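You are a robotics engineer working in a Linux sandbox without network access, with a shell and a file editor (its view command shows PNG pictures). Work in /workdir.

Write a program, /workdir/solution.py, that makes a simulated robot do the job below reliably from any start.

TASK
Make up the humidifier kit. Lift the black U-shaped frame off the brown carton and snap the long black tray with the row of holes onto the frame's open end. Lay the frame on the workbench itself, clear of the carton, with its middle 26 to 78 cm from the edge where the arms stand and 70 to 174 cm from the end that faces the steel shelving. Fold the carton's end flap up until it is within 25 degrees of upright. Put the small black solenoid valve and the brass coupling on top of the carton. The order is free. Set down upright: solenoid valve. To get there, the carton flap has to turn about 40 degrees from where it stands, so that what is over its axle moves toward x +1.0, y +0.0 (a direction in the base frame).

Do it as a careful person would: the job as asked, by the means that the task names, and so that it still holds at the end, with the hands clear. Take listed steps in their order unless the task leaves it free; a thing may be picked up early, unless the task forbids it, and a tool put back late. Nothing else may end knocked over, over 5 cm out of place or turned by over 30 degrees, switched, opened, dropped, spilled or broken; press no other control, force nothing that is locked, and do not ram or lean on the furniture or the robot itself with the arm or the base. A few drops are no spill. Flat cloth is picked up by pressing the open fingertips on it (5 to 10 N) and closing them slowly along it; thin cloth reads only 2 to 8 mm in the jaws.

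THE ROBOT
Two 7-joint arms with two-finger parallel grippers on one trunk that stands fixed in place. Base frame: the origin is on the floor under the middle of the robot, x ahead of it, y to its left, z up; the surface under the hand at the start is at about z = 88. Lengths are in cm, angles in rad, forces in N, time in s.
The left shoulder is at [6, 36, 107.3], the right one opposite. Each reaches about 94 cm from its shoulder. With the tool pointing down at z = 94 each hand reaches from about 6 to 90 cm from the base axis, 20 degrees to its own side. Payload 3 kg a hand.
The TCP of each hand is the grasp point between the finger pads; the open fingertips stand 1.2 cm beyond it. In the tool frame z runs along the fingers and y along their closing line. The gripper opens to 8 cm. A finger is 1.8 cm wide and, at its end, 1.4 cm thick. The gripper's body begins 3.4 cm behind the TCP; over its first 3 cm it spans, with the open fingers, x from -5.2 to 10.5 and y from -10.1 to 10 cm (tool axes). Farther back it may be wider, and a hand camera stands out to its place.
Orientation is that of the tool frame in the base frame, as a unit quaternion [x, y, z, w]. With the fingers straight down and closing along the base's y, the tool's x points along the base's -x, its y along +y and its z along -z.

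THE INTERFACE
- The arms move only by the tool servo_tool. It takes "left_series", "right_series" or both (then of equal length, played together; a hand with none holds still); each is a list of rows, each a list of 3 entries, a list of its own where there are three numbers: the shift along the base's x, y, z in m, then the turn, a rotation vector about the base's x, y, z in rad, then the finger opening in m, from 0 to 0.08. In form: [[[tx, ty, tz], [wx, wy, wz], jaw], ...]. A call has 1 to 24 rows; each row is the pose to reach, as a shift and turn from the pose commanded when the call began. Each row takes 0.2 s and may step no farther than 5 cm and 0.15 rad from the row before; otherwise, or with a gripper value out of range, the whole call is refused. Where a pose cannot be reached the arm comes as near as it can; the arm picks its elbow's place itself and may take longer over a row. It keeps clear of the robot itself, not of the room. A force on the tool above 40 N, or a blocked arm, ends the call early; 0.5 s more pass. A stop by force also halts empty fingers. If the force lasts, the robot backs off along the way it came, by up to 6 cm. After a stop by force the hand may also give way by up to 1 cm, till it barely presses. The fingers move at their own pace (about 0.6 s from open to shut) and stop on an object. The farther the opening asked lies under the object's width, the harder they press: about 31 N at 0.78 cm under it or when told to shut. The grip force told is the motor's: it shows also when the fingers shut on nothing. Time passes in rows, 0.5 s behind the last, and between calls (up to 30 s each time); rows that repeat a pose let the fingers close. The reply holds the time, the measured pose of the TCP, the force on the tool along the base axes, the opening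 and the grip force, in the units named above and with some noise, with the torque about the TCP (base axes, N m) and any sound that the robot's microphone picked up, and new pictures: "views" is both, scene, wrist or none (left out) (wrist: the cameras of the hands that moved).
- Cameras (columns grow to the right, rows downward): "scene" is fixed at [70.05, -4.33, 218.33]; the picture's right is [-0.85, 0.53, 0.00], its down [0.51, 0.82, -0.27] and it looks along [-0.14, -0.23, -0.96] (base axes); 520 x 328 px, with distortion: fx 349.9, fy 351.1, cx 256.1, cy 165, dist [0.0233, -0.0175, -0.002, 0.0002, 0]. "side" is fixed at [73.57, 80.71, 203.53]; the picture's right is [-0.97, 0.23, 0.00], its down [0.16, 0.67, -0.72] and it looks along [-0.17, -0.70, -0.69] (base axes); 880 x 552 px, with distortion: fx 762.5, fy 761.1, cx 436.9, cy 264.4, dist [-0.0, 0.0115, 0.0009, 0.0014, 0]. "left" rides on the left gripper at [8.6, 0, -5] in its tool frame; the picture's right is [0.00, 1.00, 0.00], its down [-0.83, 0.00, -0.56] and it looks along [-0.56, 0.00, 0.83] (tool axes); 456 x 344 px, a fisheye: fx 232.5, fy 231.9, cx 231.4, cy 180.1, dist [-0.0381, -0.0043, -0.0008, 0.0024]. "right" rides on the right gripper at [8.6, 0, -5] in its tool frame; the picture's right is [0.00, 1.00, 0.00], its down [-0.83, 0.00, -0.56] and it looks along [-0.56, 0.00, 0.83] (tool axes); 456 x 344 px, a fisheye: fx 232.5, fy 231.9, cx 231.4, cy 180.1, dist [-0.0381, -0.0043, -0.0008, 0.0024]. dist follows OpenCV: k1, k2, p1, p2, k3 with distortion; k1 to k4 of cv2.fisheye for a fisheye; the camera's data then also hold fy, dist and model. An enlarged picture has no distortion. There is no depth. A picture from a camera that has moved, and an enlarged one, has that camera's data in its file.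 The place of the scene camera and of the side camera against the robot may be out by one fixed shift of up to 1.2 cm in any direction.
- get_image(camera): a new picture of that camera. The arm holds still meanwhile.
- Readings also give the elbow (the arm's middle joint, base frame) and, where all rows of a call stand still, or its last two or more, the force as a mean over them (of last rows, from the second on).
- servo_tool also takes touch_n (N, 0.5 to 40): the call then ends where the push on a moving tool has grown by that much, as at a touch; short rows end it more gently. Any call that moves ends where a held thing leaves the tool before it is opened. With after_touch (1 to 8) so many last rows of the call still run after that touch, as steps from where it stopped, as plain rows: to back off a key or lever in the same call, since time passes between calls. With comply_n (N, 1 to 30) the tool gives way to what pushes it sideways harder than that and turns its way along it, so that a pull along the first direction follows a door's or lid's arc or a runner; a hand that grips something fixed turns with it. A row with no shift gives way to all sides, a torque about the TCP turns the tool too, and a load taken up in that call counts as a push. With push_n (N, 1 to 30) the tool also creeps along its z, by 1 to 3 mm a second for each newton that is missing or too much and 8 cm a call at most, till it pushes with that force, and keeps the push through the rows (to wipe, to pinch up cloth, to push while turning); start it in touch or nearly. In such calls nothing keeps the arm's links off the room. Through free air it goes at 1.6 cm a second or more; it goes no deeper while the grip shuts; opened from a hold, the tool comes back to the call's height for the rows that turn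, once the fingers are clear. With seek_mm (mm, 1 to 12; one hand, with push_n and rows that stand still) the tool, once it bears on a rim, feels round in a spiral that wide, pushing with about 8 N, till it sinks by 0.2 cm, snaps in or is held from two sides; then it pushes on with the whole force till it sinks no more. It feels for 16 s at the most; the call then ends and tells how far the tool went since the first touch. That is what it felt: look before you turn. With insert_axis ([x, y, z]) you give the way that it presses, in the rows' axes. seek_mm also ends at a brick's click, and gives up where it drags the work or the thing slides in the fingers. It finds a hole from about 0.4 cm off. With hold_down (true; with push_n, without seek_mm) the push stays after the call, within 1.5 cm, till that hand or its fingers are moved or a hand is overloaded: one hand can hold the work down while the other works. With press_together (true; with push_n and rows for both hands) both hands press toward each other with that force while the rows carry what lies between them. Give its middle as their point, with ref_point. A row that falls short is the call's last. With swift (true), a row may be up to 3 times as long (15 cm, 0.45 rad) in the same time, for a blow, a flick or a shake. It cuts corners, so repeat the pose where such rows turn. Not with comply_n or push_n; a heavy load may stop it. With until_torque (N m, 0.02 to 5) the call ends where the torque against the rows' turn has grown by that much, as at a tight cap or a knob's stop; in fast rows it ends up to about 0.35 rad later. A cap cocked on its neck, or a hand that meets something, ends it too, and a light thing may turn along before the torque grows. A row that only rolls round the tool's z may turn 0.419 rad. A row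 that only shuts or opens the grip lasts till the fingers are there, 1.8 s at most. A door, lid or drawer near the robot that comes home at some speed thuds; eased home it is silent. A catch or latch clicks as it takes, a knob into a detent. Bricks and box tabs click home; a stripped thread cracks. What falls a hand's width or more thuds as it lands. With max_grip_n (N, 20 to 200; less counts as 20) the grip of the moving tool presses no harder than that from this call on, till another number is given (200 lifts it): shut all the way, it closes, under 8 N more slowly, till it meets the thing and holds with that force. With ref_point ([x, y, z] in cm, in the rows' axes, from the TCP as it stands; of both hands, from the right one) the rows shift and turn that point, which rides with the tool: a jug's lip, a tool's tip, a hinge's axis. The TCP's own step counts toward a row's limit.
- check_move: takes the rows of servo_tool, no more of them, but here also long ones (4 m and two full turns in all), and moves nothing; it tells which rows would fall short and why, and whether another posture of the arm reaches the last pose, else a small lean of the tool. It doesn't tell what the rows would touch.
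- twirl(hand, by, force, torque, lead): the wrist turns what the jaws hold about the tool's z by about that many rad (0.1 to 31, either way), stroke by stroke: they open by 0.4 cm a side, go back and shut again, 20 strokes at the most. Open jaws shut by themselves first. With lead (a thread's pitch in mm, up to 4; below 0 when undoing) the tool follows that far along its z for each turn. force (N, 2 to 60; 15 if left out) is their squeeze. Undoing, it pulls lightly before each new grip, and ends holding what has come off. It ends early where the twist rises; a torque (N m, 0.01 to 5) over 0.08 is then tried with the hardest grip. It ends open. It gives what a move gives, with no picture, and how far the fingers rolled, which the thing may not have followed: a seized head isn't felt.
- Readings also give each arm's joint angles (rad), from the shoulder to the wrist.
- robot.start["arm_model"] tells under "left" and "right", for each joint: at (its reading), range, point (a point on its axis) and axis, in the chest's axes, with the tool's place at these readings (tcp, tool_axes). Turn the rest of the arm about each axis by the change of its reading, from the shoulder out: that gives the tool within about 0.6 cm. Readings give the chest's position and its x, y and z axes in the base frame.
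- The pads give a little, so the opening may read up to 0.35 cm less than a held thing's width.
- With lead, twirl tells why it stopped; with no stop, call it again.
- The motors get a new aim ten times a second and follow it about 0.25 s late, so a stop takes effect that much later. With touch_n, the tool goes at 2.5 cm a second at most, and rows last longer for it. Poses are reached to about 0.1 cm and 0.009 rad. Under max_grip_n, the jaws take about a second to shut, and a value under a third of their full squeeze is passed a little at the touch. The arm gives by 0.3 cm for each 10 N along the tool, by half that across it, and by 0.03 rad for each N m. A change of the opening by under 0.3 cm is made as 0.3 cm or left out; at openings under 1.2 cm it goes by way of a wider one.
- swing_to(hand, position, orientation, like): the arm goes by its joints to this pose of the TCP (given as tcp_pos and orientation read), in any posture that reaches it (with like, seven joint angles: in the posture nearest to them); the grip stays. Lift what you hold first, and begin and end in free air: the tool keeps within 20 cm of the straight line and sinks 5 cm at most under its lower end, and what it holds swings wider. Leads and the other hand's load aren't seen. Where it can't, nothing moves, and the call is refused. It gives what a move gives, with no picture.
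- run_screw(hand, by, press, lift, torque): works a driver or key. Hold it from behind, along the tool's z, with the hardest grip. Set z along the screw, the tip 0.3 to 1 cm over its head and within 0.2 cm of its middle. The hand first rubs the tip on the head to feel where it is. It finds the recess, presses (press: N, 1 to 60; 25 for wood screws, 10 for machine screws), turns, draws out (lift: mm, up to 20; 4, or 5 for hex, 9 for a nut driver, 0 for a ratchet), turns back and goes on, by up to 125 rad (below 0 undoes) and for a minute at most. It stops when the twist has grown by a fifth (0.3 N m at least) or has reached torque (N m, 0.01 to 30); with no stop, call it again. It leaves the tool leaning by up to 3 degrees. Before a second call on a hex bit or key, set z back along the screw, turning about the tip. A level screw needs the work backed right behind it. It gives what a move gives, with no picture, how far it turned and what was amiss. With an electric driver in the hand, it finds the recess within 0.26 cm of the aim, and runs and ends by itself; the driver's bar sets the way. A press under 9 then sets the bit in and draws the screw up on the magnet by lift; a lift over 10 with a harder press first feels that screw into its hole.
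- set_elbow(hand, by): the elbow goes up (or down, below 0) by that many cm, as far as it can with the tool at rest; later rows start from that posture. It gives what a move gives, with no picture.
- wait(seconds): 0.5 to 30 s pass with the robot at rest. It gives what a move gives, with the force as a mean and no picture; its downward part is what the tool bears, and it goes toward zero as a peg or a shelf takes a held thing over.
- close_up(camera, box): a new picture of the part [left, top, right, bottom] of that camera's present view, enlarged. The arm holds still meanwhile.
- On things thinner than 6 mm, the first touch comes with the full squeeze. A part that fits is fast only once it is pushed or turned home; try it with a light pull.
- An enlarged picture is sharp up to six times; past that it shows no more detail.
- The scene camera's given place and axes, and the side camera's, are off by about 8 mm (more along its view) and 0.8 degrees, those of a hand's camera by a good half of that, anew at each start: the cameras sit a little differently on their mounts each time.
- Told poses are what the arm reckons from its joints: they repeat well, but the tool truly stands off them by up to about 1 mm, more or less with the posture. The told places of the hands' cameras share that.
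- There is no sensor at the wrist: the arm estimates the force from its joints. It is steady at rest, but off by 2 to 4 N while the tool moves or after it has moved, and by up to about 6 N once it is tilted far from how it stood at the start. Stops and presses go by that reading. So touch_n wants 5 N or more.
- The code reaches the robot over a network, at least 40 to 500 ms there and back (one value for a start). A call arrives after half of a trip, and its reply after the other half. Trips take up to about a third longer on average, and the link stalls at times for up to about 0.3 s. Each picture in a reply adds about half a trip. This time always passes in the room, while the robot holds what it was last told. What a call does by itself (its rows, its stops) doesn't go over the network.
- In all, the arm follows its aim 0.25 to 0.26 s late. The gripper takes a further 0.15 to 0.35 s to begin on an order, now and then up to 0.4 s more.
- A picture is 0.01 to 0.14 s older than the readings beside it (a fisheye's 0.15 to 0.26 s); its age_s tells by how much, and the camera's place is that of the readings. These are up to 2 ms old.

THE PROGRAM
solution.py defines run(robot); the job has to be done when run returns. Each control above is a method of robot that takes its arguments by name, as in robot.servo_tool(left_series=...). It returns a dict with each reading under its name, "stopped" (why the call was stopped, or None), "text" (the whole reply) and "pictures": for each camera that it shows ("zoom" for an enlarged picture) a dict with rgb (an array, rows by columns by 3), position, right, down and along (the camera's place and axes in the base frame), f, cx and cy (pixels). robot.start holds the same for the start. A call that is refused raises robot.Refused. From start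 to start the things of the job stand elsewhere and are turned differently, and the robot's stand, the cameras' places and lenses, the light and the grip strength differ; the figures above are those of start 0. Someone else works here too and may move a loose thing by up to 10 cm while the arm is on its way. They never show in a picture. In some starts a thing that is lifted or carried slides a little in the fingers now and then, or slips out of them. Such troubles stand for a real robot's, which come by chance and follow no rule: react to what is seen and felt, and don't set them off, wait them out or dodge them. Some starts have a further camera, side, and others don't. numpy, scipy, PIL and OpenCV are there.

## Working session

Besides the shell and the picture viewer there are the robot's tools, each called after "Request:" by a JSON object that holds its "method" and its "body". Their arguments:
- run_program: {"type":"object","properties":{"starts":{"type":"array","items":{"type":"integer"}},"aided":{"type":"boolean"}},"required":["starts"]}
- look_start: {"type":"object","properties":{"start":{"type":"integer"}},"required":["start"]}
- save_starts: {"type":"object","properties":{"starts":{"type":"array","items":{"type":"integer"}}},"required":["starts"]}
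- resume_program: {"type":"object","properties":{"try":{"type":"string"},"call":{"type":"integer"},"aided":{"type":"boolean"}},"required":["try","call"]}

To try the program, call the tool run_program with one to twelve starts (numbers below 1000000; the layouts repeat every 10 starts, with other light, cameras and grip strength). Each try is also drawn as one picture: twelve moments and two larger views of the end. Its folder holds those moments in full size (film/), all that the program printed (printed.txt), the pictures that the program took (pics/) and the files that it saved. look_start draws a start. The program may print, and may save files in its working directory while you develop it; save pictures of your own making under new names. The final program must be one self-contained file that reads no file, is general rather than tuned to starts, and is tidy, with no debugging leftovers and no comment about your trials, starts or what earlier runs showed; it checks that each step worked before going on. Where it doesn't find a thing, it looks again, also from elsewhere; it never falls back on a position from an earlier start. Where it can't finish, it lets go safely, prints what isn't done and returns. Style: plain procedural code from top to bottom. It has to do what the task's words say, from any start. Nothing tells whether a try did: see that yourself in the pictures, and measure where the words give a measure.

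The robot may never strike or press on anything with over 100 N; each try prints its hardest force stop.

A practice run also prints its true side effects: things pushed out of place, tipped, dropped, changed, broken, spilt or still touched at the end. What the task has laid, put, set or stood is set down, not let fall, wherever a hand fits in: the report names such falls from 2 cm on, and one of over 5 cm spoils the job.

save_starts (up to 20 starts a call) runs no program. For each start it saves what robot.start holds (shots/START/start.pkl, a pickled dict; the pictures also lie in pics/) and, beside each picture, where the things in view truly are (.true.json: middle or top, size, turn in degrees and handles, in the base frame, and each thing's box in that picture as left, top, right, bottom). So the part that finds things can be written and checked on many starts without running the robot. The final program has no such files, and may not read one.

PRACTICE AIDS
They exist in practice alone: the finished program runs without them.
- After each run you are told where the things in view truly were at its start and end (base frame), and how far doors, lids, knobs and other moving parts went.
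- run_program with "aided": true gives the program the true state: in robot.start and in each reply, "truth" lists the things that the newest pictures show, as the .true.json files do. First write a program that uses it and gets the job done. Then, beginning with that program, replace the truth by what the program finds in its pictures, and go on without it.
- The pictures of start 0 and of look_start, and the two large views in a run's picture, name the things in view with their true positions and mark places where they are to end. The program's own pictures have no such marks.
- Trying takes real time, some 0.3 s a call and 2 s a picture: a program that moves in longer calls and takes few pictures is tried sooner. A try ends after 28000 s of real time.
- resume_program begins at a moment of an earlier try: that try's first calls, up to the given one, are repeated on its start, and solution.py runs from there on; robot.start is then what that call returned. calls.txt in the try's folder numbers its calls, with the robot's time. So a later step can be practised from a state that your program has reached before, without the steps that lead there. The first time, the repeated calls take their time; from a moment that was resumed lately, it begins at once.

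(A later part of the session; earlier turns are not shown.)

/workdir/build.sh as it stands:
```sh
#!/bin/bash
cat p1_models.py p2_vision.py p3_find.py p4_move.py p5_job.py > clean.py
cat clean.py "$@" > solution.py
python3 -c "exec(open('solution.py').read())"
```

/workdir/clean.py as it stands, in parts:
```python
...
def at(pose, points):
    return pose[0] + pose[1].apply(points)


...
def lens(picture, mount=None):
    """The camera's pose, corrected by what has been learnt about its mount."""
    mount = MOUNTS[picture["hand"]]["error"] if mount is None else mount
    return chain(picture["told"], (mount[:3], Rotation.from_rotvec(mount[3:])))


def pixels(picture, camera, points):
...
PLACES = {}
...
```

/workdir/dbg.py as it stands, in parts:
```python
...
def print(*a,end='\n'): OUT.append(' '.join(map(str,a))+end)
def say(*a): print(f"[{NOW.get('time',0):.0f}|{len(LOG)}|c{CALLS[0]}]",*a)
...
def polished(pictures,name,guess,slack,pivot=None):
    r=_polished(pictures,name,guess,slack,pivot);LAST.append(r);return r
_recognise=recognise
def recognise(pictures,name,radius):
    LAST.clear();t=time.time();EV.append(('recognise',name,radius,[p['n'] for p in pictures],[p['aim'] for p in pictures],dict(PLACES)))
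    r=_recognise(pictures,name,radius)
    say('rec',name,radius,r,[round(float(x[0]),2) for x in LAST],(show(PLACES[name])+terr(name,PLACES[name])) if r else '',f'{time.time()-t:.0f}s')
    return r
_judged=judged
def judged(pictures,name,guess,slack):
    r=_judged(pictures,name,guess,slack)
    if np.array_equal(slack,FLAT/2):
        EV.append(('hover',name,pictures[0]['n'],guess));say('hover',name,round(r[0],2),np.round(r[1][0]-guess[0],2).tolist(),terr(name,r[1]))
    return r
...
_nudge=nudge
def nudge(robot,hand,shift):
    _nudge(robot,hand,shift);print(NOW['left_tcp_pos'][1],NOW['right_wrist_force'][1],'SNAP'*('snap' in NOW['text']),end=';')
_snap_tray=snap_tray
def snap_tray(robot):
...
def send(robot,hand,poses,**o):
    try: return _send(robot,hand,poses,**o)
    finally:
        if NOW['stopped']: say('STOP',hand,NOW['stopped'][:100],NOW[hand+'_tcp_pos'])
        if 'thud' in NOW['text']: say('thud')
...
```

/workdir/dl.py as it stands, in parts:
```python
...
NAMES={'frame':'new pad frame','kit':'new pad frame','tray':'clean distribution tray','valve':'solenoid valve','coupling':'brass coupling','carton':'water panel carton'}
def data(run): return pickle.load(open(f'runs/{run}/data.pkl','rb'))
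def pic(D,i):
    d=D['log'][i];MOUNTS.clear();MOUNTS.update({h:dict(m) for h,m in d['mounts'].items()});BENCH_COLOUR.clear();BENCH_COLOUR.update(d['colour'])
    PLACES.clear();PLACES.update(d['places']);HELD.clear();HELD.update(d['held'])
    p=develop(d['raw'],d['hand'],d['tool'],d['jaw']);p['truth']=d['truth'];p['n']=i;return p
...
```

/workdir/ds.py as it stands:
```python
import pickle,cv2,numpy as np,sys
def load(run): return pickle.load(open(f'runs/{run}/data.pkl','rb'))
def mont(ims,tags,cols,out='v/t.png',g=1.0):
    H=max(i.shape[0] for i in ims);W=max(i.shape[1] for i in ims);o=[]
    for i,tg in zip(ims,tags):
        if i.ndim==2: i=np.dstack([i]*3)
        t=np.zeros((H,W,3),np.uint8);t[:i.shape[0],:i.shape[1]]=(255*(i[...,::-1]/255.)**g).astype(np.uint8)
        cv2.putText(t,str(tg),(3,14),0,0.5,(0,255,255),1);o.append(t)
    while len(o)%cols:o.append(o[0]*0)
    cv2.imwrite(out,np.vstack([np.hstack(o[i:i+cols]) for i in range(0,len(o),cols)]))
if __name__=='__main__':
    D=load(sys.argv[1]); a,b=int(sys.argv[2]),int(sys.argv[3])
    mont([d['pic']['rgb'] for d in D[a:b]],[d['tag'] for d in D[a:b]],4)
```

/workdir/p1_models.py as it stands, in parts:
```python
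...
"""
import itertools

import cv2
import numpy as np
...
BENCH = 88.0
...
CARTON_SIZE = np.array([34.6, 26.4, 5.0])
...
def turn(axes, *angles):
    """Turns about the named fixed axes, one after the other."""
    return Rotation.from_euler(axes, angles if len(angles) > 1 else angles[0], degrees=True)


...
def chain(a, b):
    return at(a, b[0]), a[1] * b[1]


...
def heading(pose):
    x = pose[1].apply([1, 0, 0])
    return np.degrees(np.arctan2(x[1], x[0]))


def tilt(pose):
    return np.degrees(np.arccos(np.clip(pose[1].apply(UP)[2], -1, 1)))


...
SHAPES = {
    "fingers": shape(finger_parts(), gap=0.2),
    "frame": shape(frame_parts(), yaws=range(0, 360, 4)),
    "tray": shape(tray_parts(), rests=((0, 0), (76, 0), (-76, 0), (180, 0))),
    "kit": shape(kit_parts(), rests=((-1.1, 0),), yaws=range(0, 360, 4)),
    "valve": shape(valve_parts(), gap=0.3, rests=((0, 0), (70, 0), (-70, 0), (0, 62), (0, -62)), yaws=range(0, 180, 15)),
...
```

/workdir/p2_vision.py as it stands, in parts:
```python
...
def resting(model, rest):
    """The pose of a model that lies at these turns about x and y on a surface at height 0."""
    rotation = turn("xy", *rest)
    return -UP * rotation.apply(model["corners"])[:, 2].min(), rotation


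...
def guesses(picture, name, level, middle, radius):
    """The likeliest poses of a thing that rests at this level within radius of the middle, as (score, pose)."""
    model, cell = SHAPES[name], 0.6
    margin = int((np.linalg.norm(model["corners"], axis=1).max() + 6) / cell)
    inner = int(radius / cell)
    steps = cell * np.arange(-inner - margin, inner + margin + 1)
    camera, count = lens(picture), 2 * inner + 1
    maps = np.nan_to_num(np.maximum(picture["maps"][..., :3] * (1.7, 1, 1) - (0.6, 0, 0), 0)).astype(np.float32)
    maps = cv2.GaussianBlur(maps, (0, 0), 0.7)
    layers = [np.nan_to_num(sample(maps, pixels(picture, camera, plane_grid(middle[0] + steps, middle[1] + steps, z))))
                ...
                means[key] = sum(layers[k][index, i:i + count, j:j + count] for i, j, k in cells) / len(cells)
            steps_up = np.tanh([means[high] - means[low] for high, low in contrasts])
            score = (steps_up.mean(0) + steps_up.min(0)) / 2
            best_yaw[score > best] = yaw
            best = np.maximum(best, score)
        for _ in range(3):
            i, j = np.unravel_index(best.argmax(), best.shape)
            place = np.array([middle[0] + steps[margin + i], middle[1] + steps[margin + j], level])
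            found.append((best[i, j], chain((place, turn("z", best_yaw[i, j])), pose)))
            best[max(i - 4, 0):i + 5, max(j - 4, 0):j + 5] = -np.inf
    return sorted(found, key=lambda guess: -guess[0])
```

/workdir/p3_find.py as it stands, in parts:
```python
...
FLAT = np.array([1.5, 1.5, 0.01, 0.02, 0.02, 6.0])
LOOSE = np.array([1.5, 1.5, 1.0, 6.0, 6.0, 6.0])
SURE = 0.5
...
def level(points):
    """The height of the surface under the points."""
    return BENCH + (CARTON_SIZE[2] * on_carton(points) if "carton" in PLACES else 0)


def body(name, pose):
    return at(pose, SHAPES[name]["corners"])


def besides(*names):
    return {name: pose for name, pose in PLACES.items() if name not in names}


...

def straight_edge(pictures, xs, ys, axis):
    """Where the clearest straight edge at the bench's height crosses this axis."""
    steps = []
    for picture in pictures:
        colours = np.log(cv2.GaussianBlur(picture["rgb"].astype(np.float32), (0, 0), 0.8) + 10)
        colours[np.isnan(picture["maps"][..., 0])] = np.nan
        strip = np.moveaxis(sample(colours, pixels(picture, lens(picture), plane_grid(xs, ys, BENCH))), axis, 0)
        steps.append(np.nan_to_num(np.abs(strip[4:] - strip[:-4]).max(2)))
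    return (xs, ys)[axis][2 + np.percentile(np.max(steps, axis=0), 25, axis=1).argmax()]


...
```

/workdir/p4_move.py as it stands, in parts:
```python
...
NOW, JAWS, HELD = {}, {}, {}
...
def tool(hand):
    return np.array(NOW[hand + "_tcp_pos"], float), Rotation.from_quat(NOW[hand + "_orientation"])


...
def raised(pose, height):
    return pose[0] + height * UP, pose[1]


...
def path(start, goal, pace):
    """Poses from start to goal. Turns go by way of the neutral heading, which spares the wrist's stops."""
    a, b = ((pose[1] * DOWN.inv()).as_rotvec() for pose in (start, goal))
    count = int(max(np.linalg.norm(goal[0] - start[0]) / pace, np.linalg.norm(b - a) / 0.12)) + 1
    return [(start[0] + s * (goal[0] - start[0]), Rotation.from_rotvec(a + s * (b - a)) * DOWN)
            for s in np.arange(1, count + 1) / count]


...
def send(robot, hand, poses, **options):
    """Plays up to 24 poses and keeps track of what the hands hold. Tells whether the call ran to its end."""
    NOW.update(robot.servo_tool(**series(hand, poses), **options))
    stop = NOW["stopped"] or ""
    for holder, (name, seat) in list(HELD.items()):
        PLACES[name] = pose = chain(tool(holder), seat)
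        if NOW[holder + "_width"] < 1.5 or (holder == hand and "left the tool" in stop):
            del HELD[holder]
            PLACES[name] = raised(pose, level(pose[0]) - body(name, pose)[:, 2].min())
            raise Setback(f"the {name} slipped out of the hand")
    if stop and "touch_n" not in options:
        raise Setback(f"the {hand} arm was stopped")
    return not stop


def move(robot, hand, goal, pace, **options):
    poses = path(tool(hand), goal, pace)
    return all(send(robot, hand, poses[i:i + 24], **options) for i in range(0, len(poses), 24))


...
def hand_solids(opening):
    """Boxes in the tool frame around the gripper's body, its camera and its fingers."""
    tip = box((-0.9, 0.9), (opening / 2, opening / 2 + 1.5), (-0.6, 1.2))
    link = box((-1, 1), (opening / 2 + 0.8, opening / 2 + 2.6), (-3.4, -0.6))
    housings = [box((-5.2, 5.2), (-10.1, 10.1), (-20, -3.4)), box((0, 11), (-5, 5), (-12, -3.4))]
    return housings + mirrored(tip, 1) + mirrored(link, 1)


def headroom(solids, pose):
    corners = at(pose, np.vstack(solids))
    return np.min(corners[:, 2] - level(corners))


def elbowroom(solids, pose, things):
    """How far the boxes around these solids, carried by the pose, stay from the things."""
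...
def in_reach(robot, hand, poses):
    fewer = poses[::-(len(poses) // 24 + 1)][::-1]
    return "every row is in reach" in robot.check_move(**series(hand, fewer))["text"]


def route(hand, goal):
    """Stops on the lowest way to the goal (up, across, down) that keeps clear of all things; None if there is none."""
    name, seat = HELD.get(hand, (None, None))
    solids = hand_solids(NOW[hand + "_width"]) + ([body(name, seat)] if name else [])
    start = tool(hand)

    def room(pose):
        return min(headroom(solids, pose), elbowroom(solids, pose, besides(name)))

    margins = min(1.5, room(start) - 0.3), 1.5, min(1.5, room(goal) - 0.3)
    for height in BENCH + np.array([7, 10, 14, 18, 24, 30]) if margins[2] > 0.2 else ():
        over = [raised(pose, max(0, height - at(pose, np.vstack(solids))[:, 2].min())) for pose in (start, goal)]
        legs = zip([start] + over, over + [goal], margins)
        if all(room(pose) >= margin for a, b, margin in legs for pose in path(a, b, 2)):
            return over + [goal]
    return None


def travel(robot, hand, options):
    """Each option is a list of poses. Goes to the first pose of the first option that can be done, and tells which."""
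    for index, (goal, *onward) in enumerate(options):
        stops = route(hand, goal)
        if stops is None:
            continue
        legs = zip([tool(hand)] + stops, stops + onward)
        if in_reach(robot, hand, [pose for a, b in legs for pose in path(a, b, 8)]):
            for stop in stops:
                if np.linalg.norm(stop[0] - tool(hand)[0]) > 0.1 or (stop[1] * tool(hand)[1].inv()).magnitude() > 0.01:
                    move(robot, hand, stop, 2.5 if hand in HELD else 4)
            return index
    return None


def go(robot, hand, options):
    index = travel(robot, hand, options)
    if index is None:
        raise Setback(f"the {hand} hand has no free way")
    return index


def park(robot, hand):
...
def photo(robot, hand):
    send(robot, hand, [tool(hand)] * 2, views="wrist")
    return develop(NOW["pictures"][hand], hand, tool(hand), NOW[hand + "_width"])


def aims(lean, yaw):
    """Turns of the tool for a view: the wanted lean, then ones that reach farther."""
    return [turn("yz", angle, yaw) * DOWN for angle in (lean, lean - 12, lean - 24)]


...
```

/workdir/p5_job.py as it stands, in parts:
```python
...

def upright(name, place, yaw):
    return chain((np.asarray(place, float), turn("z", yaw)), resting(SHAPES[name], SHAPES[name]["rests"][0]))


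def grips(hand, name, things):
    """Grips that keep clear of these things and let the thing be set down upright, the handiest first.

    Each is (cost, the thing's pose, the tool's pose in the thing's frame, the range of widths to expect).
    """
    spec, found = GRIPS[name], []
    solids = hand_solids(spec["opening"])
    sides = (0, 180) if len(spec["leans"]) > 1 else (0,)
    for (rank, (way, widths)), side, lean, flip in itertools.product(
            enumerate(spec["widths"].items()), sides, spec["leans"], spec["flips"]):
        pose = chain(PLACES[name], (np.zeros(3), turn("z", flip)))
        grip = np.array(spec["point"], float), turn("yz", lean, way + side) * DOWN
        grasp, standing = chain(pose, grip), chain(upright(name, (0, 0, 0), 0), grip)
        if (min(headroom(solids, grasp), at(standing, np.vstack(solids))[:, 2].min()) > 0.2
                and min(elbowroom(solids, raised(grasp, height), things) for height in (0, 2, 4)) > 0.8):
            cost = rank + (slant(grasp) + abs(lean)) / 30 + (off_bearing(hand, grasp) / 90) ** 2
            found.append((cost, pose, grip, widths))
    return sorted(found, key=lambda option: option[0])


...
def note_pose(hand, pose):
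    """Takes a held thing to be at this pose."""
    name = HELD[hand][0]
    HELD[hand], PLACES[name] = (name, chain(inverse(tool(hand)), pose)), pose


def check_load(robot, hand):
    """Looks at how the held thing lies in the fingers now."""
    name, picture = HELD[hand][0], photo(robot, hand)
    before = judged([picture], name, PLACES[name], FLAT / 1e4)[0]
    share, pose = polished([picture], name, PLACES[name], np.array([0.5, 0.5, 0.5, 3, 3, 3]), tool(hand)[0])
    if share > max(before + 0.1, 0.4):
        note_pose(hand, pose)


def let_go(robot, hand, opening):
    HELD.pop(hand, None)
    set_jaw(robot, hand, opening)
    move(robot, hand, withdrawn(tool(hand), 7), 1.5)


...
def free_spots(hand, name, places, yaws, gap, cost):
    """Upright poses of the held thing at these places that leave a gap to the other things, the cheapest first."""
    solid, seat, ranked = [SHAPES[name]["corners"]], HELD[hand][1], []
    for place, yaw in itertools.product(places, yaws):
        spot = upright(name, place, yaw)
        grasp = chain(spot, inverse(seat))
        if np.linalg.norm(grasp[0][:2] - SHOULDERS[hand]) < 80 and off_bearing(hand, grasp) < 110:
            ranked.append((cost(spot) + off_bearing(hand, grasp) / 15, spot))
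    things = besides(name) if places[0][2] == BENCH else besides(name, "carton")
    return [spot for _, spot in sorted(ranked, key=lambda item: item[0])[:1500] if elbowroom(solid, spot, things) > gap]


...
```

```bash
cd /workdir && cut -c1-210 runs/015_start12/log.txt | tail -n +6; echo; cut -c1-210 runs/015_start13/log.txt | tail -n +6
```

```text
[50|10|c41] edges 24.8 88.4
[94|13|c51] rec carton 13 True [0.92, 0.92, 0.92, 0.66] [45.07, -2.14, 93.0] [-0.0, 0.0, -0.3] err[-0.03, -0.14, -0.0] y0.0 t0 2s
[99|14|c54] flap 46.0 45.0
[127|17|c73] rec carton 13 True [0.93, 0.93, 0.93, 0.74] [45.46, -2.1, 92.99] [-0.0, 0.0, -0.3] err[-0.04, -0.1, -0.01] y0.0 t0 2s
[132|18|c76] flap 19.0 18.5
[145|21|c85] rec tray 13 True [0.77, 0.77, 0.48, 0.35, 0.79] [49.95, -35.11, 90.49] [0.0, -0.0, 179.9] err[-0.05, -0.11, -0.01] y0.0 t0 12s
[173|24|c98] rec frame 13 True [0.89, 0.89, 0.57, 0.89, 0.89] [48.22, -4.73, 95.8] [-0.0, 0.0, -0.0] err[-0.08, 0.07, -0.0] y-180.0 t90 7s
[185|25|c102] hover frame 0.54 [-0.05, -0.15, 0.0]  err[-0.13, -0.08, -0.0] y-180.0 t90
[191|25|c106] took frame w 3.01 g 39.0 slant 0
[200|27|c115] air [0.81] delta [0.16, 0.06, 0.2] [0.1, -0.3, -0.1]  err[0.09, -0.0, 0.06] y180.0 t90
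[206|28|c120] hover tray 0.61 [-0.01, -0.01, 0.0]  err[0.03, -0.04, -0.01] y0.0 t0
[213|28|c124] took tray w 4.5 g 38.5 slant 1
[227|28|c139] slide (0, 0) True
16.27 -1.5 ;16.27 -1.9 ;16.27 -2.4 ;16.27 -1.4 ;16.28 -1.6 ;16.27 -2.2 ;16.33 -3.3 ;16.46 -7.0 ;16.56 -11.5 ;16.66 -9.8 ;16.79 -14.1 ;16.85 -17.6 SNAP;16.45 -5.4 ;16.33 -2.8 ;16.29 -1.4 ;[244|28|c155] sag [0.03
[247|28|c157] out [0.0, 0.0, -0.01]
[248|28|c158] snapped
[259|29|c165] load kit 0.13 delta [0.33, -0.06, -0.52] [1.3, 0.3, 0.4] kept  err[0.0, 0.02, 0.28] y180.0 t89 w 3.01
[265|29|c167] STOP left stopped in row 19 (left hand): the force on the tool changed by as much as was asked; the commanded  [79.19, 17.59, 93.04]
[269|29|c169] set kit [79.3, 0.4, 91.15] [-1.1, 0.0, 0.0]
[280|31|c186] rec kit 13 False [0.37, 0.39, 0.38, 0.27, 0.41]  10s
[306|35|c201] rec kit 34 True [0.83, 0.52, 0.52, 0.83, 0.83] [79.19, 0.22, 91.15] [-1.1, 0.0, 0.1] err[-0.21, -0.08, -0.05] y-180.0 t89 26s
[343|37|c218] rec kit 13 False [0.39, 0.4, 0.39, 0.14, 0.47]  11s
[372|41|c237] rec kit 34 True [0.57, 0.57, 0.57, 0.57, 0.64] [79.5, -1.54, 91.15] [-1.1, 0.0, -179.2] err[0.1, -1.84, -0.05] y-180.0 t89 25s
[410|43|c255] rec kit 13 True [0.8, 0.8, 0.42, 0.8, 0.8] [79.36, 0.25, 91.14] [-1.1, 0.0, 0.2] err[-0.04, -0.05, -0.06] y-180.0 t89 11s
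[440|46|c268] rec coupling 13 True [0.9, 0.9, 0.9, 0.31, 0.92] [36.01, -64.95, 89.3] [-0.0, 0.0, 146.0] err[0.01, -0.05, -0.1] y-34.0 t0 2s
[448|47|c273] hover coupling 0.0 [0.0, 0.0, 0.0]  err[-4.69, -6.55, -0.1] y-35.0 t0
Setback: the coupling is no longer where it was.
[460|50|c283] rec coupling 13 True [0.87, 0.87, 0.87, 0.36, 0.92] [40.76, -58.39, 89.3] [-0.0, 0.0, 145.2] err[0.06, 0.01, -0.1] y-35.0 t0 2s
[469|51|c288] hover coupling 0.77 [-0.11, -0.21, -0.0]  err[-0.05, -0.19, -0.1] y-35.0 t0
[476|51|c292] took coupling w 5.21 g 22.8 slant 1
[484|52|c296] load coupling 0.57 delta [0.05, -0.37, 0.08] [0.2, 0.1, -0.4] used  err[0.19, 0.16, -0.07] y-60.0 t1 w 5.21
[489|52|c298] STOP right stopped in row 19 (right hand): the force on the tool changed by as much as was asked; the commanded [40.11, -2.37, 94.51]
[493|52|c300] set coupling [40.36, -2.13, 94.29] [0.0, 0.0, 120.0]
[504|55|c309] rec coupling 13 True [0.88, 0.88, 0.88, 0.38, 0.9] [40.29, -2.29, 94.3] [0.0, 0.0, 120.5] err[0.09, 0.01, -0.1] y-60.0 t0 2s
[520|58|c318] rec valve 13 True [0.81, 0.81, 0.81, 0.32, 0.83] [54.8, -48.12, 88.0] [0.0, -0.0, 159.9] err[-0.1, -0.42, 0.05] y-19.0 t0 5s
[530|59|c322] hover valve 0.77 [0.04, -0.05, -0.0]  err[-0.06, -0.47, 0.05] y-19.0 t0
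[538|59|c326] took valve w 3.19 g 23.5 slant 0
[544|60|c330] load valve 0.83 delta [-0.04, 0.27, 0.03] [4.8, 0.4, 0.3] used  err[-0.39, -0.25, 0.08] y-60.0 t0 w 3.19
[550|60|c332] STOP right stopped in row 17 (right hand): the force on the tool changed by as much as was asked; the commanded [50.25, -2.2, 97.1]
[553|60|c334] set valve [50.36, -2.16, 92.99] [0.0, 0.0, 120.0]
[566|63|c344] rec valve 13 True [0.89, 0.89, 0.89, 0.3, 0.88] [50.51, -1.99, 93.0] [-0.0, -0.0, 120.1] err[-0.29, -0.19, 0.05] y-60.0 t0 5s
[584|66|c353] rec carton 13 True [0.97, 0.97, 0.97, 0.97] [45.54, -1.93, 93.0] [0.0, 0.0, -0.1] err[0.04, 0.07, 0.0] y0.0 t0 2s
[589|67|c356] flap 18.5 18.5
[614|72|c392] rec kit 34 True [0.55, 0.55, 0.55, 0.38, 0.58] [79.17, -2.06, 91.15] [-1.1, -0.0, -178.9] err[-0.23, -2.36, -0.05] y-180.0 t89 28s
[667|77|c430] rec kit 34 True [0.69, 0.56, 0.56, 0.56, 0.72] [79.46, 0.34, 91.16] [-1.1, -0.0, 0.2] err[0.06, 0.04, -0.04] y-180.0 t89 28s
Setback: the kit is not to be seen.
[725|83|c483] rec kit 34 True [0.55, 0.55, 0.85, 0.23, 0.85] [79.15, 0.24, 91.15] [-1.1, 0.0, 0.1] err[-0.25, -0.06, -0.05] y-180.0 t89 26s
[776|88|c520] rec kit 34 True [0.55, 0.55, 0.55, 0.55, 0.62] [79.51, -1.53, 91.15] [-1.1, -0.0, -179.3] err[0.11, -1.83, -0.05] y-180.0 t89 28s
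[818|90|c539] rec kit 13 True [0.39, 0.46, 0.43, 0.79, 0.79] [79.35, 0.25, 91.14] [-1.1, 0.0, 0.2] err[-0.05, -0.05, -0.06] y-180.0 t89 11s
[850|93|c552] rec coupling 13 True [0.89, 0.89, 0.89, 0.42, 0.91] [40.27, -2.3, 94.3] [-0.0, -0.0, 120.0] err[0.07, 0.0, -0.1] y-60.0 t0 2s
[865|96|c562] rec valve 13 True [0.91, 0.91, 0.91, 0.41, 0.91] [50.52, -2.0, 93.0] [-0.0, 0.0, 120.0] err[-0.28, -0.2, 0.05] y-60.0 t0 5s
The kit is made up.
[874|96|c564] real 937

[67|10|c44] edges 25.2 84.0
[115|13|c54] rec carton 13 True [0.94, 0.94, 0.94, 0.63] [45.09, -1.92, 93.0] [0.0, -0.0, -0.3] err[-0.01, 0.08, -0.0] y0.0 t0 2s
[121|14|c57] flap 46.5 45.0
[152|17|c75] rec carton 13 True [0.94, 0.94, 0.94, 0.64] [45.49, -1.93, 93.0] [0.0, -0.0, -0.3] err[0.09, 0.07, -0.0] y0.0 t0 2s
[159|18|c79] flap 19.5 18.5
[175|21|c89] rec tray 13 True [0.79, 0.79, 0.42, 0.42, 0.79] [50.05, -35.0, 90.49] [0.0, 0.0, 179.7] err[0.05, -0.0, -0.01] y0.0 t0 12s
[208|24|c102] rec frame 13 True [0.82, 0.82, 0.82, 0.49, 0.82] [48.2, -4.82, 95.79] [-0.0, 0.0, -0.1] err[-0.1, -0.02, -0.01] y-180.0 t90 7s
[221|25|c106] hover frame 0.5 [-0.1, -0.16, 0.0]  err[-0.21, -0.18, -0.0] y-180.0 t90
[228|25|c110] took frame w 3.02 g 39.0 slant 0
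[240|27|c120] air [0.8] delta [0.29, 0.06, 0.15] [0.3, -0.1, -0.5]  err[0.13, 0.01, 0.08] y180.0 t90
[248|28|c125] hover tray 0.57 [-0.06, -0.07, 0.0]  err[0.03, -0.06, -0.01] y0.0 t0
[256|28|c129] took tray w 4.51 g 39.0 slant 0
[274|28|c144] slide (0, 0) True
16.32 1.5 ;16.32 1.1 ;16.32 1.9 ;16.35 0.5 ;16.41 -2.1 ;16.47 -2.5 ;16.6 -4.0 ;16.67 -6.7 ;16.78 -13.7 ;16.88 -14.3 ;16.97 -14.8 SNAP;16.53 -3.7 ;16.39 -0.6 ;16.38 -0.5 ;[293|28|c159] sag [0.01, -0.05, -0.24]
[297|28|c161] out [-0.01, 0.0, -0.01]
[298|28|c162] snapped
[310|29|c169] load kit 0.12 delta [-0.08, -0.05, -0.23] [0.4, 0.5, -0.1] kept  err[0.12, 0.05, 0.15] y-180.0 t89 w 3.02
[317|29|c171] STOP left stopped in row 20 (left hand): the force on the tool changed by as much as was asked; the commanded  [79.25, 17.23, 93.04]
[321|29|c173] set kit [79.7, -0.0, 91.15] [-1.1, 0.0, 0.0]
[335|31|c190] rec kit 13 True [0.71, 0.24, 0.35, 0.37, 0.71] [79.69, -0.24, 91.15] [-1.1, 0.0, 0.7] err[-0.11, -0.14, -0.05] y-179.0 t89 11s
[367|34|c203] rec coupling 13 True [0.92, 0.92, 0.92, 0.34, 0.93] [67.24, -66.97, 89.3] [0.0, 0.0, 67.7] err[0.14, -0.07, -0.1] y-112.0 t0 2s
[375|35|c208] hover coupling 0.0 [0.0, 0.0, 0.0]  err[-0.66, 8.23, -0.1] y-111.0 t0
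Setback: the coupling is no longer where it was.
[392|38|c220] rec coupling 13 True [0.86, 0.86, 0.86, 0.4, 0.9] [67.97, -75.3, 89.3] [-0.0, 0.0, 68.6] err[0.07, -0.1, -0.1] y-111.0 t0 2s
[400|39|c225] hover coupling 0.86 [-0.15, 0.07, -0.0]  err[-0.08, -0.02, -0.1] y-111.0 t0
[408|39|c229] took coupling w 5.2 g 23.9 slant 0
[410|39|c231] STOP right stopped in row 3 (right hand): the held thing left the tool; the commanded pose is now the measured  [67.79, -75.17, 96.6]
Setback: the coupling slipped out of the hand.
[427|42|c243] rec coupling 13 True [0.93, 0.93, 0.93, 0.43, 0.94] [67.91, -74.92, 89.3] [-0.0, 0.0, 73.3] err[0.11, -0.02, -0.1] y-106.0 t0 2s
[435|43|c248] hover coupling 0.87 [-0.23, 0.06, 0.0]  err[-0.12, 0.04, -0.1] y-106.0 t0
[443|43|c252] took coupling w 5.2 g 22.7 slant 0
[450|43|c255] STOP right stopped in row 23 (right hand): the held thing left the tool; the commanded pose is now the measured [48.25, -22.81, 97.02]
Setback: the coupling slipped out of the hand.
[467|46|c265] rec coupling 13 True [0.94, 0.94, 0.94, 0.44, 0.94] [46.54, -27.19, 89.3] [-0.0, -0.0, 75.3] 2s
[475|47|c270] hover coupling 0.77 [-0.17, 0.06, -0.0] 
[483|47|c274] took coupling w 5.2 g 23.2 slant 0
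[490|48|c279] load coupling 0.72 delta [0.11, -0.35, -0.14] [-1.1, -0.1, 0.0] used  err[0.2, 0.16, -0.17] y-60.0 t180 w 5.2
[496|48|c281] STOP right stopped in row 20 (right hand): the force on the tool changed by as much as was asked; the commanded [40.19, -2.22, 94.62]
[500|48|c283] set coupling [40.42, -1.95, 94.3] [0.0, 0.0, 120.0]
[515|51|c293] rec coupling 13 True [0.9, 0.9, 0.9, 0.42, 0.94] [40.36, -2.09, 94.3] [-0.0, -0.0, 120.1] err[0.16, 0.01, -0.1] y-60.0 t180 2s
[535|54|c305] rec valve 13 True [0.73, 0.73, 0.73, 0.45, 0.75] [74.05, -29.7, 88.0] [0.0, 0.0, 8.0] err[0.15, -0.4, 0.05] y8.0 t0 5s
[548|55|c310] hover valve 0.72 [0.01, -0.03, -0.0]  err[0.16, -0.43, 0.05] y8.0 t0
[557|55|c314] took valve w 3.2 g 23.6 slant 0
[565|56|c319] load valve 0.82 delta [0.02, -0.36, 0.07] [-4.3, -0.3, 0.4] used  err[-0.39, -0.26, 0.03] y-60.0 t0 w 3.2
[571|56|c321] STOP right stopped in row 18 (right hand): the force on the tool changed by as much as was asked; the commanded [50.53, -1.99, 97.08]
[574|56|c323] set valve [50.42, -2.01, 93.0] [0.0, 0.0, -60.0]
[590|59|c333] rec valve 13 True [0.87, 0.87, 0.87, 0.4, 0.87] [50.71, -1.81, 93.0] [-0.0, -0.0, 118.5] err[-0.29, -0.21, 0.05] y-60.0 t0 4s
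[610|62|c343] rec carton 13 True [0.97, 0.97, 0.97, 0.97] [45.55, -1.87, 93.0] [0.0, -0.0, -0.3] err[0.15, 0.13, 0.0] y0.0 t0 2s
[616|63|c347] flap 19.5 18.5
[638|65|c367] rec kit 13 True [0.72, 0.34, 0.24, 0.14, 0.72] [79.71, -0.22, 91.15] [-1.1, 0.0, 0.7] err[-0.09, -0.12, -0.05] y-179.0 t89 12s
[677|68|c381] rec coupling 13 True [0.9, 0.9, 0.9, 0.45, 0.93] [40.34, -2.09, 94.3] [-0.0, -0.0, 120.0] err[0.14, 0.01, -0.1] y-60.0 t180 2s
[694|71|c390] rec valve 13 True [0.88, 0.88, 0.88, 0.41, 0.89] [50.72, -1.82, 93.0] [-0.0, 0.0, 119.3] err[-0.28, -0.22, 0.05] y-60.0 t0 5s
The kit is made up.
[704|71|c393] real 658
```

```bash
cd /workdir && cat > t17.py <<'E'
from dl import *
ims=[];tags=[]
for r,ids in (('015_start13',(38,42,46,47)),('015_start12',(50,51,58,59))):
    D=data(r)
    for i in ids:
        p=pic(D,i);n='coupling' if i<55 else 'valve'
        u,v=pixels(p,lens(p),at(PLACES[n],(0,0,0 if n=='coupling' else 3))).astype(int)
        im=cv2.copyMakeBorder(p['rgb'],85,85,85,85,0)[v:v+170,u:u+170]
        ims.append(cv2.resize(im,None,fx=2,fy=2,interpolation=cv2.INTER_CUBIC));tags.append(f"{r[-2:]} {i} t{p['truth'].get(NAMES[n],{}).get('tilt')}")
mont(ims,tags,4,g=.8)
E
python3 t17.py
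```

```text
(no output)
```

View /workdir/v/t.png

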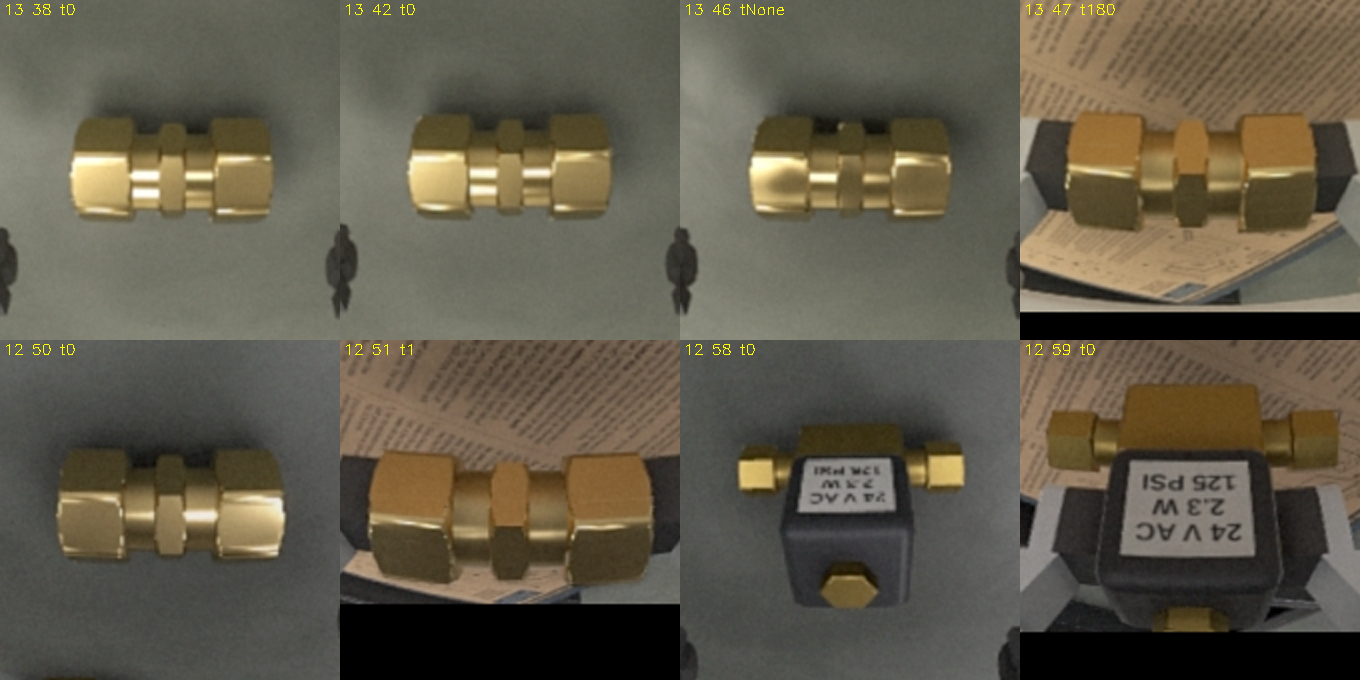

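```bash
cd /workdir && python3 - <<'E'
s=open('p4_move.py').read()
a=s.index('def route(');b=s.index('def go(')
s=s[:a]+'''def route(hand, goal):
    """Poses to the goal, over the straight line and clear of all things; None if there is no such way.

    A load is carried low, so that it doesn't fall far if it slips.
    """
    name, seat = HELD.get(hand, (None, None))
    solids = hand_solids(NOW[hand + "_width"]) + ([body(name, seat)] if name else [])
    start, things = tool(hand), besides(name)
    pace, lowest = (2.2, 2.0) if name else (3.3, 7.0)

    def room(pose):
        return min(headroom(solids, pose), elbowroom(solids, pose, things))

    def free_height(pose):
        floor = BENCH + lowest + pose[0][2] - at(pose, np.vstack(solids))[:, 2].min()
        heights = np.arange(max(floor, min(start[0][2], goal[0][2]) if name else pose[0][2]), BENCH + 45, 0.7)
        return next((z for z in heights if room(raised(pose, z - pose[0][2])) > 1.9), max(pose[0][2], BENCH + 45))

    if room(goal) < 0.5:
        return None
    line = [start] + path(start, goal, pace)
    apart = np.abs(np.subtract.outer(range(len(line)), range(len(line))))
    heights = np.array([free_height(pose) for pose in line])
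    heights[[0, -1]] = np.maximum(heights[[0, -1]], (start[0][2], goal[0][2]))
    heights = np.max(heights - pace * np.maximum(apart - 1, 0), axis=1)
    over = [raised(pose, z - pose[0][2]) for pose, z in zip(line, heights)]
    legs = ((path(start, over[0], pace), room(start)), (over, 1.9), (path(over[-1], goal, pace), room(goal)))
    if all(room(pose) > min(least, 1.9) - 0.4 for poses, least in legs for pose in poses):
        return [pose for poses, _ in legs for pose in poses]
    return None


def travel(robot, hand, options):
    """Each option is a list of poses. Goes to the first pose of the first option that can be done, and tells which."""
    for index, (goal, *onward) in enumerate(options):
        poses = route(hand, goal)
        if poses and in_reach(robot, hand, poses + onward):
            play(robot, hand, poses)
            return index
    return None


'''+s[b:]
s=s.replace('''def move(robot, hand, goal, pace, **options):
    poses = path(tool(hand), goal, pace)
    return all(send(robot, hand, poses[i:i + 24], **options) for i in range(0, len(poses), 24))
''','''def play(robot, hand, poses, **options):
    return all(send(robot, hand, poses[i:i + 24], **options) for i in range(0, len(poses), 24))


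def move(robot, hand, goal, pace, **options):
    return play(robot, hand, path(tool(hand), goal, pace), **options)
''')
s=s.replace('''    fewer = poses[::-(len(poses) // 24 + 1)][::-1]
''','''    fewer = poses[:-4:len(poses) // 20 + 1] + poses[-4:]
''')
open('p4_move.py','w').write(s)

s=open('p3_find.py').read()
a=s.index('def recognise(');b=s.index('def straight_edge(')
s=s[:a]+'''def search(pictures, name, radius):
    """The best fits, unlike each other, of a thing that rests within this radius of the pictures' aims."""
    found, leaders = [], []
    for picture, height in itertools.product(pictures, (BENCH, BENCH + CARTON_SIZE[2])):
        for guess in guesses(picture, name, height, picture["aim"], radius):
            if name in ("frame", "kit") or height == (BENCH if name == "carton" else level(guess[0])):
                found.append(judged(pictures, name, guess, FLAT))
    for _, pose in sorted(found, key=itemgetter(0), reverse=True):
        if all(np.abs(body(name, pose) - body(name, leader)).max() > 1 for leader in leaders):
            leaders.append(pose)
    flips = (0, 180) if name in ("frame", "kit") else (0,)
    return [polished(pictures, name, (place, turn("z", flip) * rotation), FLAT)
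            for place, rotation in leaders[:3] for flip in flips]


def recognise(pictures, name, radius):
    """Notes a thing's place if the pictures show it, where it was or elsewhere, and tells whether they do."""
    share, pose = judged(pictures, name, settled(name, PLACES[name]), FLAT) if name in PLACES else (0, None)
    if share < 0.72 or tilt(pose) > 10:
        share, pose = max([(share, pose)] + search(pictures, name, radius), key=itemgetter(0))
        if share > 0 and name != "carton":
            leaning = polished(pictures, name, pose, LOOSE)
            if leaning[0] > share + 0.1 or tilt(pose) > 10:
                share, pose = leaning
    if share > SURE:
        PLACES[name] = pose
    return share > SURE


'''+s[b:]
s=s.replace('''def besides(*names):''','''def upright(name, place, yaw):
    return chain((np.asarray(place, float), turn("z", yaw)), resting(SHAPES[name], SHAPES[name]["rests"][0]))


def settled(name, pose):
    """The thing upright on the surface under this pose."""
    return upright(name, (*pose[0][:2], BENCH if name == "carton" else level(pose[0])), heading(pose))


def besides(*names):''')
open('p3_find.py','w').write(s)

s=open('p2_vision.py').read()
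s=s.replace('''within radius of the middle, as (score, pose)."""''','''within radius of the middle."""''')
s=s.replace("found.append((best[i, j], chain((place, turn(\"z\", best_yaw[i, j])), pose)))","found.append(chain((place, turn(\"z\", best_yaw[i, j])), pose))")
s=s.replace("return sorted(found, key=lambda guess: -guess[0])","return found")
open('p2_vision.py','w').write(s)
s=open('p1_models.py').read()
s=s.replace("import itertools\n","import itertools\nfrom operator import itemgetter\n")
open('p1_models.py','w').write(s)
s=open('p4_move.py').read()
s=s.replace('''        PLACES[name] = pose = chain(tool(holder), seat)''','''        PLACES[name] = chain(tool(holder), seat)''')
s=s.replace('''raised(pose, level(pose[0]) - body(name, pose)[:, 2].min())''','''settled(name, PLACES[name])''')
open('p4_move.py','w').write(s)

s=open('p5_job.py').read()
a=s.index('def upright(');b=s.index('def grips(')
s=s[:a]+s[b:]
s=s.replace("key=lambda option: option[0]","key=itemgetter(0)").replace("key=lambda item: item[0]","key=itemgetter(0)")
a=s.index('def check_load(');b=s.index('def let_go(')
s=s[:a]+'''def check_load(robot, hand):
    """Looks at whether a small thing has slid or turned in the fingers."""
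    name = HELD[hand][0]
    share, pose = polished([photo(robot, hand)], name, PLACES[name], np.array([0.7, 0.7, 0.7, 10, 10, 10]), tool(hand)[0])
    if share > SURE and np.abs(body(name, pose) - body(name, PLACES[name])).max() > 0.7:
        note_pose(hand, pose)


'''+s[b:]
s=s.replace('''    check_load(robot, hand)
    goal =''','''    if name in ("valve", "coupling"):
        check_load(robot, hand)
    goal =''')
open('p5_job.py','w').write(s)
s=open('dbg.py').read()
s=s.replace("[round(float(x[0]),2) for x in LAST],(show","[round(float(x[0]),2) for x in LAST] or round(float(LJ[0]),2),(show")
s=s.replace("    r=_judged(pictures,name,guess,slack)\n","    r=_judged(pictures,name,guess,slack);LJ[0]=r[0]\n").replace("_judged=judged","_judged=judged;LJ=[0]")
s=s.replace("NOW['stopped'][:100]","NOW['stopped'][:75]")
s=s.replace("        if NOW['stopped']: say","        if NOW['stopped'] and not (o.get('touch_n')==6): say")
s=s.replace("print(NOW['left_tcp_pos'][1],NOW['right_wrist_force'][1],'SNAP'*('snap' in NOW['text']),end=';')","\n    if 'snap' in NOW['text']: say('SNAP',NOW['right_wrist_force'])").replace("_nudge(robot,hand,shift);\n","_nudge(robot,hand,shift)\n")
open('dbg.py','w').write(s)
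E
./build.sh dbg.py
```

```text
(no output)
```

Request:
{"method": "run_program", "body": {"starts": [13,15,24,26], "aided": true}}

```text
start 13: the program ran to its end; ended at 672 s after 346 calls; force stops 0; side effects: pipe coupling tipped; carton was pushed out of place; picture: runs/016_start13/film.png
truly, at the start (base frame, cm): new pad frame middle [48.0, -4.8, 95.8], turned 180.0 degrees; grey workbench top [77.0, -35.0, 88.0], turned -90.0 degrees; carton flap middle [26.1, -2.0, 89.7], turned to 45.0 degrees (shut 0.0, open 170.0); brass coupling middle [67.1, -66.9, 89.4], turned -112.0 degrees; water panel carton middle [45.1, -2.0, 90.5], turned 0.0 degrees; solenoid valve middle [73.9, -29.3, 90.9], turned 8.0 degrees; clean distribution tray middle [50.0, -35.0, 90.5], turned 0.0 degrees; tuck tongue middle [25.1, -2.0, 91.9], turned to -0.0 degrees (shut 0.0, open 95.0)
truly, at the end (base frame, cm): new pad frame middle [79.5, -0.1, 91.2], turned -180.0 degrees; grey workbench top [77.0, -35.0, 88.0], turned -90.0 degrees; carton flap middle [25.3, 13.5, 90.3], turned to 18.6 degrees (shut 0.0, open 170.0); brass coupling middle [38.1, 11.2, 94.3], turned 61.0 degrees; water panel carton middle [43.2, 10.2, 90.5], turned -10.0 degrees; solenoid valve middle [48.1, 9.6, 95.9], turned -30.0 degrees; ink pad middle [60.4, 48.5, 88.6], turned -90.0 degrees; rubber stamp middle [64.0, 60.0, 91.9], turned -86.0 degrees; cleaning cloth middle [40.5, 70.4, 88.3], its own corners [[26.1, 83.5, 88.3], [27.5, 56.7, 88.6], [54.7, 57.8, 88.1], [54.0, 84.4, 88.3]], 96% lying open; ink pad lid middle [67.8, 48.5, 88.2], turned to 180.0 degrees (shut 0.0, open 180.0)
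truly, parts that move: carton flap turns from 0 (shut) to 170 (open) degrees: 45 at the start, 18.4 to 45 on the way, 18.6 at the end; tuck tongue turns from 0 (shut) to 95 (open) degrees: -0 at the start, -0 to 0.4 on the way, 0.2 at the end; ink pad lid turns from 0 (shut) to 180 (open) degrees: 180 at the start, 180 to 180 on the way, 180 at the end; parcel scale tare button slides from 0 (shut) to 2 (open) mm: -0 at the start, -0 to -0 on the way, -0 at the end; spray bottle trigger turns from 0 (shut) to 20 (open) degrees: -0 at the start, -0 to -0 on the way, -0 at the end; power switch turns from 0 (shut) to 70 (open) degrees: 0 at the start, 0 to 0 on the way, 0 at the end; water valve lever turns from 0 (shut) to 90 (open) degrees: 0 at the start, 0 to 0 on the way, 0 at the end
The kit is made up.

start 15: the program ran to its end; ended at 776 s after 397 calls; force stops 0; side effects: none; picture: runs/016_start15/film.png
truly, at the start (base frame, cm): new pad frame middle [48.0, 5.2, 95.8], turned 180.0 degrees; grey workbench top [77.0, -25.0, 88.0], turned -90.0 degrees; carton flap middle [26.1, 8.0, 89.7], turned to 45.0 degrees (shut 0.0, open 170.0); brass coupling middle [41.2, -72.7, 89.4], turned -113.0 degrees; water panel carton middle [45.1, 8.0, 90.5], turned 0.0 degrees; solenoid valve middle [51.7, -34.1, 90.9], turned 6.0 degrees; clean distribution tray middle [50.0, -25.0, 90.5], turned 0.0 degrees; tuck tongue middle [25.1, 8.0, 91.9], turned to -0.0 degrees (shut 0.0, open 95.0)
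truly, at the end (base frame, cm): new pad frame middle [80.2, 13.9, 91.2], turned 180.0 degrees; grey workbench top [77.0, -25.0, 88.0], turned -90.0 degrees; carton flap middle [27.4, 7.9, 90.3], turned to 18.5 degrees (shut 0.0, open 170.0); brass coupling middle [40.1, 7.8, 94.4], turned -30.0 degrees; water panel carton middle [45.6, 8.0, 90.5], turned 0.0 degrees; solenoid valve middle [49.8, 8.1, 95.9], turned 123.0 degrees; ink pad middle [60.4, 58.5, 88.6], turned -90.0 degrees; power switch middle [66.4, -89.5, 112.6], turned to 0.0 degrees (shut 0.0, open 70.0)
truly, parts that move: carton flap turns from 0 (shut) to 170 (open) degrees: 45 at the start, 18.4 to 45 on the way, 18.5 at the end; tuck tongue turns from 0 (shut) to 95 (open) degrees: -0 at the start, -0 to 0.3 on the way, 0.3 at the end; power switch turns from 0 (shut) to 70 (open) degrees: 0 at the start, 0 to 0 on the way, 0 at the end; ink pad lid turns from 0 (shut) to 180 (open) degrees: 180 at the start, 180 to 180 on the way, 180 at the end; parcel scale tare button slides from 0 (shut) to 2 (open) mm: -0 at the start, -0 to -0 on the way, -0 at the end; spray bottle trigger turns from 0 (shut) to 20 (open) degrees: -0 at the start, -0 to -0 on the way, -0 at the end; humidity dial turns from 0 (shut) to 270 (open) degrees: 0 at the start, 0 to 0 on the way, 0 at the end; blower switch turns from 0 (shut) to 70 (open) degrees: 0 at the start, 0 to 0 on the way, 0 at the end
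Setback: the tray did not snap on.
The kit is made up.

start 24: the program ran to its end; ended at 2635 s after 2139 calls; force stops 0; side effects: none; picture: runs/016_start24/film.png
truly, at the start (base frame, cm): new pad frame middle [53.0, -4.8, 95.8], turned 180.0 degrees; grey workbench top [82.0, -35.0, 88.0], turned -90.0 degrees; carton flap middle [31.1, -2.0, 89.7], turned to 45.0 degrees (shut 0.0, open 170.0); brass coupling middle [32.8, -55.9, 89.4], turned 144.0 degrees; water panel carton middle [50.1, -2.0, 90.5], turned 0.0 degrees; solenoid valve middle [79.4, -55.6, 90.9], turned -49.0 degrees; tuck tongue middle [30.1, -2.0, 91.9], turned to -0.0 degrees (shut 0.0, open 95.0); clean distribution tray middle [55.0, -35.0, 90.5], turned 0.0 degrees; new water panel middle [50.3, -2.0, 90.3], turned 90.0 degrees
truly, at the end (base frame, cm): new pad frame middle [87.0, 3.6, 91.2], turned -166.0 degrees; grey workbench top [82.0, -35.0, 88.0], turned -90.0 degrees; carton flap middle [32.3, -2.0, 90.3], turned to 18.5 degrees (shut 0.0, open 170.0); brass coupling middle [45.3, -2.0, 94.4], turned -56.0 degrees; water panel carton middle [50.5, -2.0, 90.5], turned 0.0 degrees; solenoid valve middle [55.7, -1.8, 95.9], turned -60.0 degrees; ink pad middle [65.4, 48.5, 88.6], turned -90.0 degrees; cleaning cloth middle [45.6, 70.4, 88.3], its own corners [[31.2, 83.5, 88.3], [32.5, 56.7, 88.6], [59.7, 57.8, 88.1], [59.0, 84.4, 88.3]], 96% lying open
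truly, parts that move: carton flap turns from 0 (shut) to 170 (open) degrees: 45 at the start, 18.5 to 45 on the way, 18.5 at the end; tuck tongue turns from 0 (shut) to 95 (open) degrees: -0 at the start, -0 to 0.3 on the way, 0.3 at the end; ink pad lid turns from 0 (shut) to 180 (open) degrees: 180 at the start, 180 to 180 on the way, 180 at the end; parcel scale tare button slides from 0 (shut) to 2 (open) mm: -0 at the start, -0 to -0 on the way, -0 at the end; spray bottle trigger turns from 0 (shut) to 20 (open) degrees: -0 at the start, -0 to -0 on the way, -0 at the end; power switch turns from 0 (shut) to 70 (open) degrees: 0 at the start, 0 to 0 on the way, 0 at the end; humidity dial turns from 0 (shut) to 270 (open) degrees: 0 at the start, 0 to 0 on the way, 0 at the end; water valve lever turns from 0 (shut) to 90 (open) degrees: 0 at the start, 0 to 0 on the way, 0 at the end
kit is not to be seen.
Setback: the kit is not to be seen.
Setback: the kit is not to be seen.
Setback: the kit is not to be seen.
Setback: the kit is not to be seen.
Setback: the kit is not to be seen.
Setback: the kit is not to be seen.
Setback: the kit is not to be seen.
Setback: the kit is not to be seen.
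Setback: the kit is not to be seen.
Not done: the frame is not laid with the tray on it.

start 26: the program ran to its end; ended at 478 s after 298 calls; force stops 0; side effects: none; picture: runs/016_start26/film.png
truly, at the start (base frame, cm): new pad frame middle [48.0, -4.8, 95.8], turned 180.0 degrees; grey workbench top [77.0, -35.0, 88.0], turned -90.0 degrees; carton flap middle [26.1, -2.0, 89.7], turned to 45.0 degrees (shut 0.0, open 170.0); brass coupling middle [33.1, -82.4, 89.4], turned -106.0 degrees; water panel carton middle [45.1, -2.0, 90.5], turned 0.0 degrees; solenoid valve middle [73.1, -40.7, 90.9], turned 121.0 degrees; clean distribution tray middle [50.0, -35.0, 90.5], turned 0.0 degrees; tuck tongue middle [25.1, -2.0, 91.9], turned to -0.0 degrees (shut 0.0, open 95.0)
truly, at the end (base frame, cm): new pad frame middle [79.5, 0.0, 91.2], turned 180.0 degrees; grey workbench top [77.0, -35.0, 88.0], turned -90.0 degrees; carton flap middle [27.3, -2.0, 90.3], turned to 18.5 degrees (shut 0.0, open 170.0); brass coupling middle [39.6, -2.4, 94.4], turned -58.0 degrees; water panel carton middle [45.4, -2.0, 90.5], turned 0.0 degrees; solenoid valve middle [49.7, -2.4, 95.9], turned 120.0 degrees; ink pad middle [60.4, 48.5, 88.6], turned -90.0 degrees; rubber stamp middle [64.0, 60.0, 91.9], turned -86.0 degrees; cleaning cloth middle [40.5, 70.4, 88.3], its own corners [[26.1, 83.5, 88.3], [27.5, 56.7, 88.6], [54.7, 57.8, 88.1], [54.0, 84.4, 88.3]], 96% lying open; ink pad lid middle [67.8, 48.5, 88.2], turned to 180.0 degrees (shut 0.0, open 180.0)
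truly, parts that move: carton flap turns from 0 (shut) to 170 (open) degrees: 45 at the start, 18.4 to 45 on the way, 18.5 at the end; tuck tongue turns from 0 (shut) to 95 (open) degrees: -0 at the start, -0 to 0.2 on the way, 0.2 at the end; ink pad lid turns from 0 (shut) to 180 (open) degrees: 180 at the start, 180 to 180 on the way, 180 at the end; parcel scale tare button slides from 0 (shut) to 2 (open) mm: -0 at the start, -0 to -0 on the way, -0 at the end; spray bottle trigger turns from 0 (shut) to 20 (open) degrees: -0 at the start, -0 to -0 on the way, -0 at the end; power switch turns from 0 (shut) to 70 (open) degrees: 0 at the start, 0 to 0 on the way, 0 at the end; water valve lever turns from 0 (shut) to 90 (open) degrees: 0 at the start, 0 to 0 on the way, 0 at the end
The kit is made up.
```

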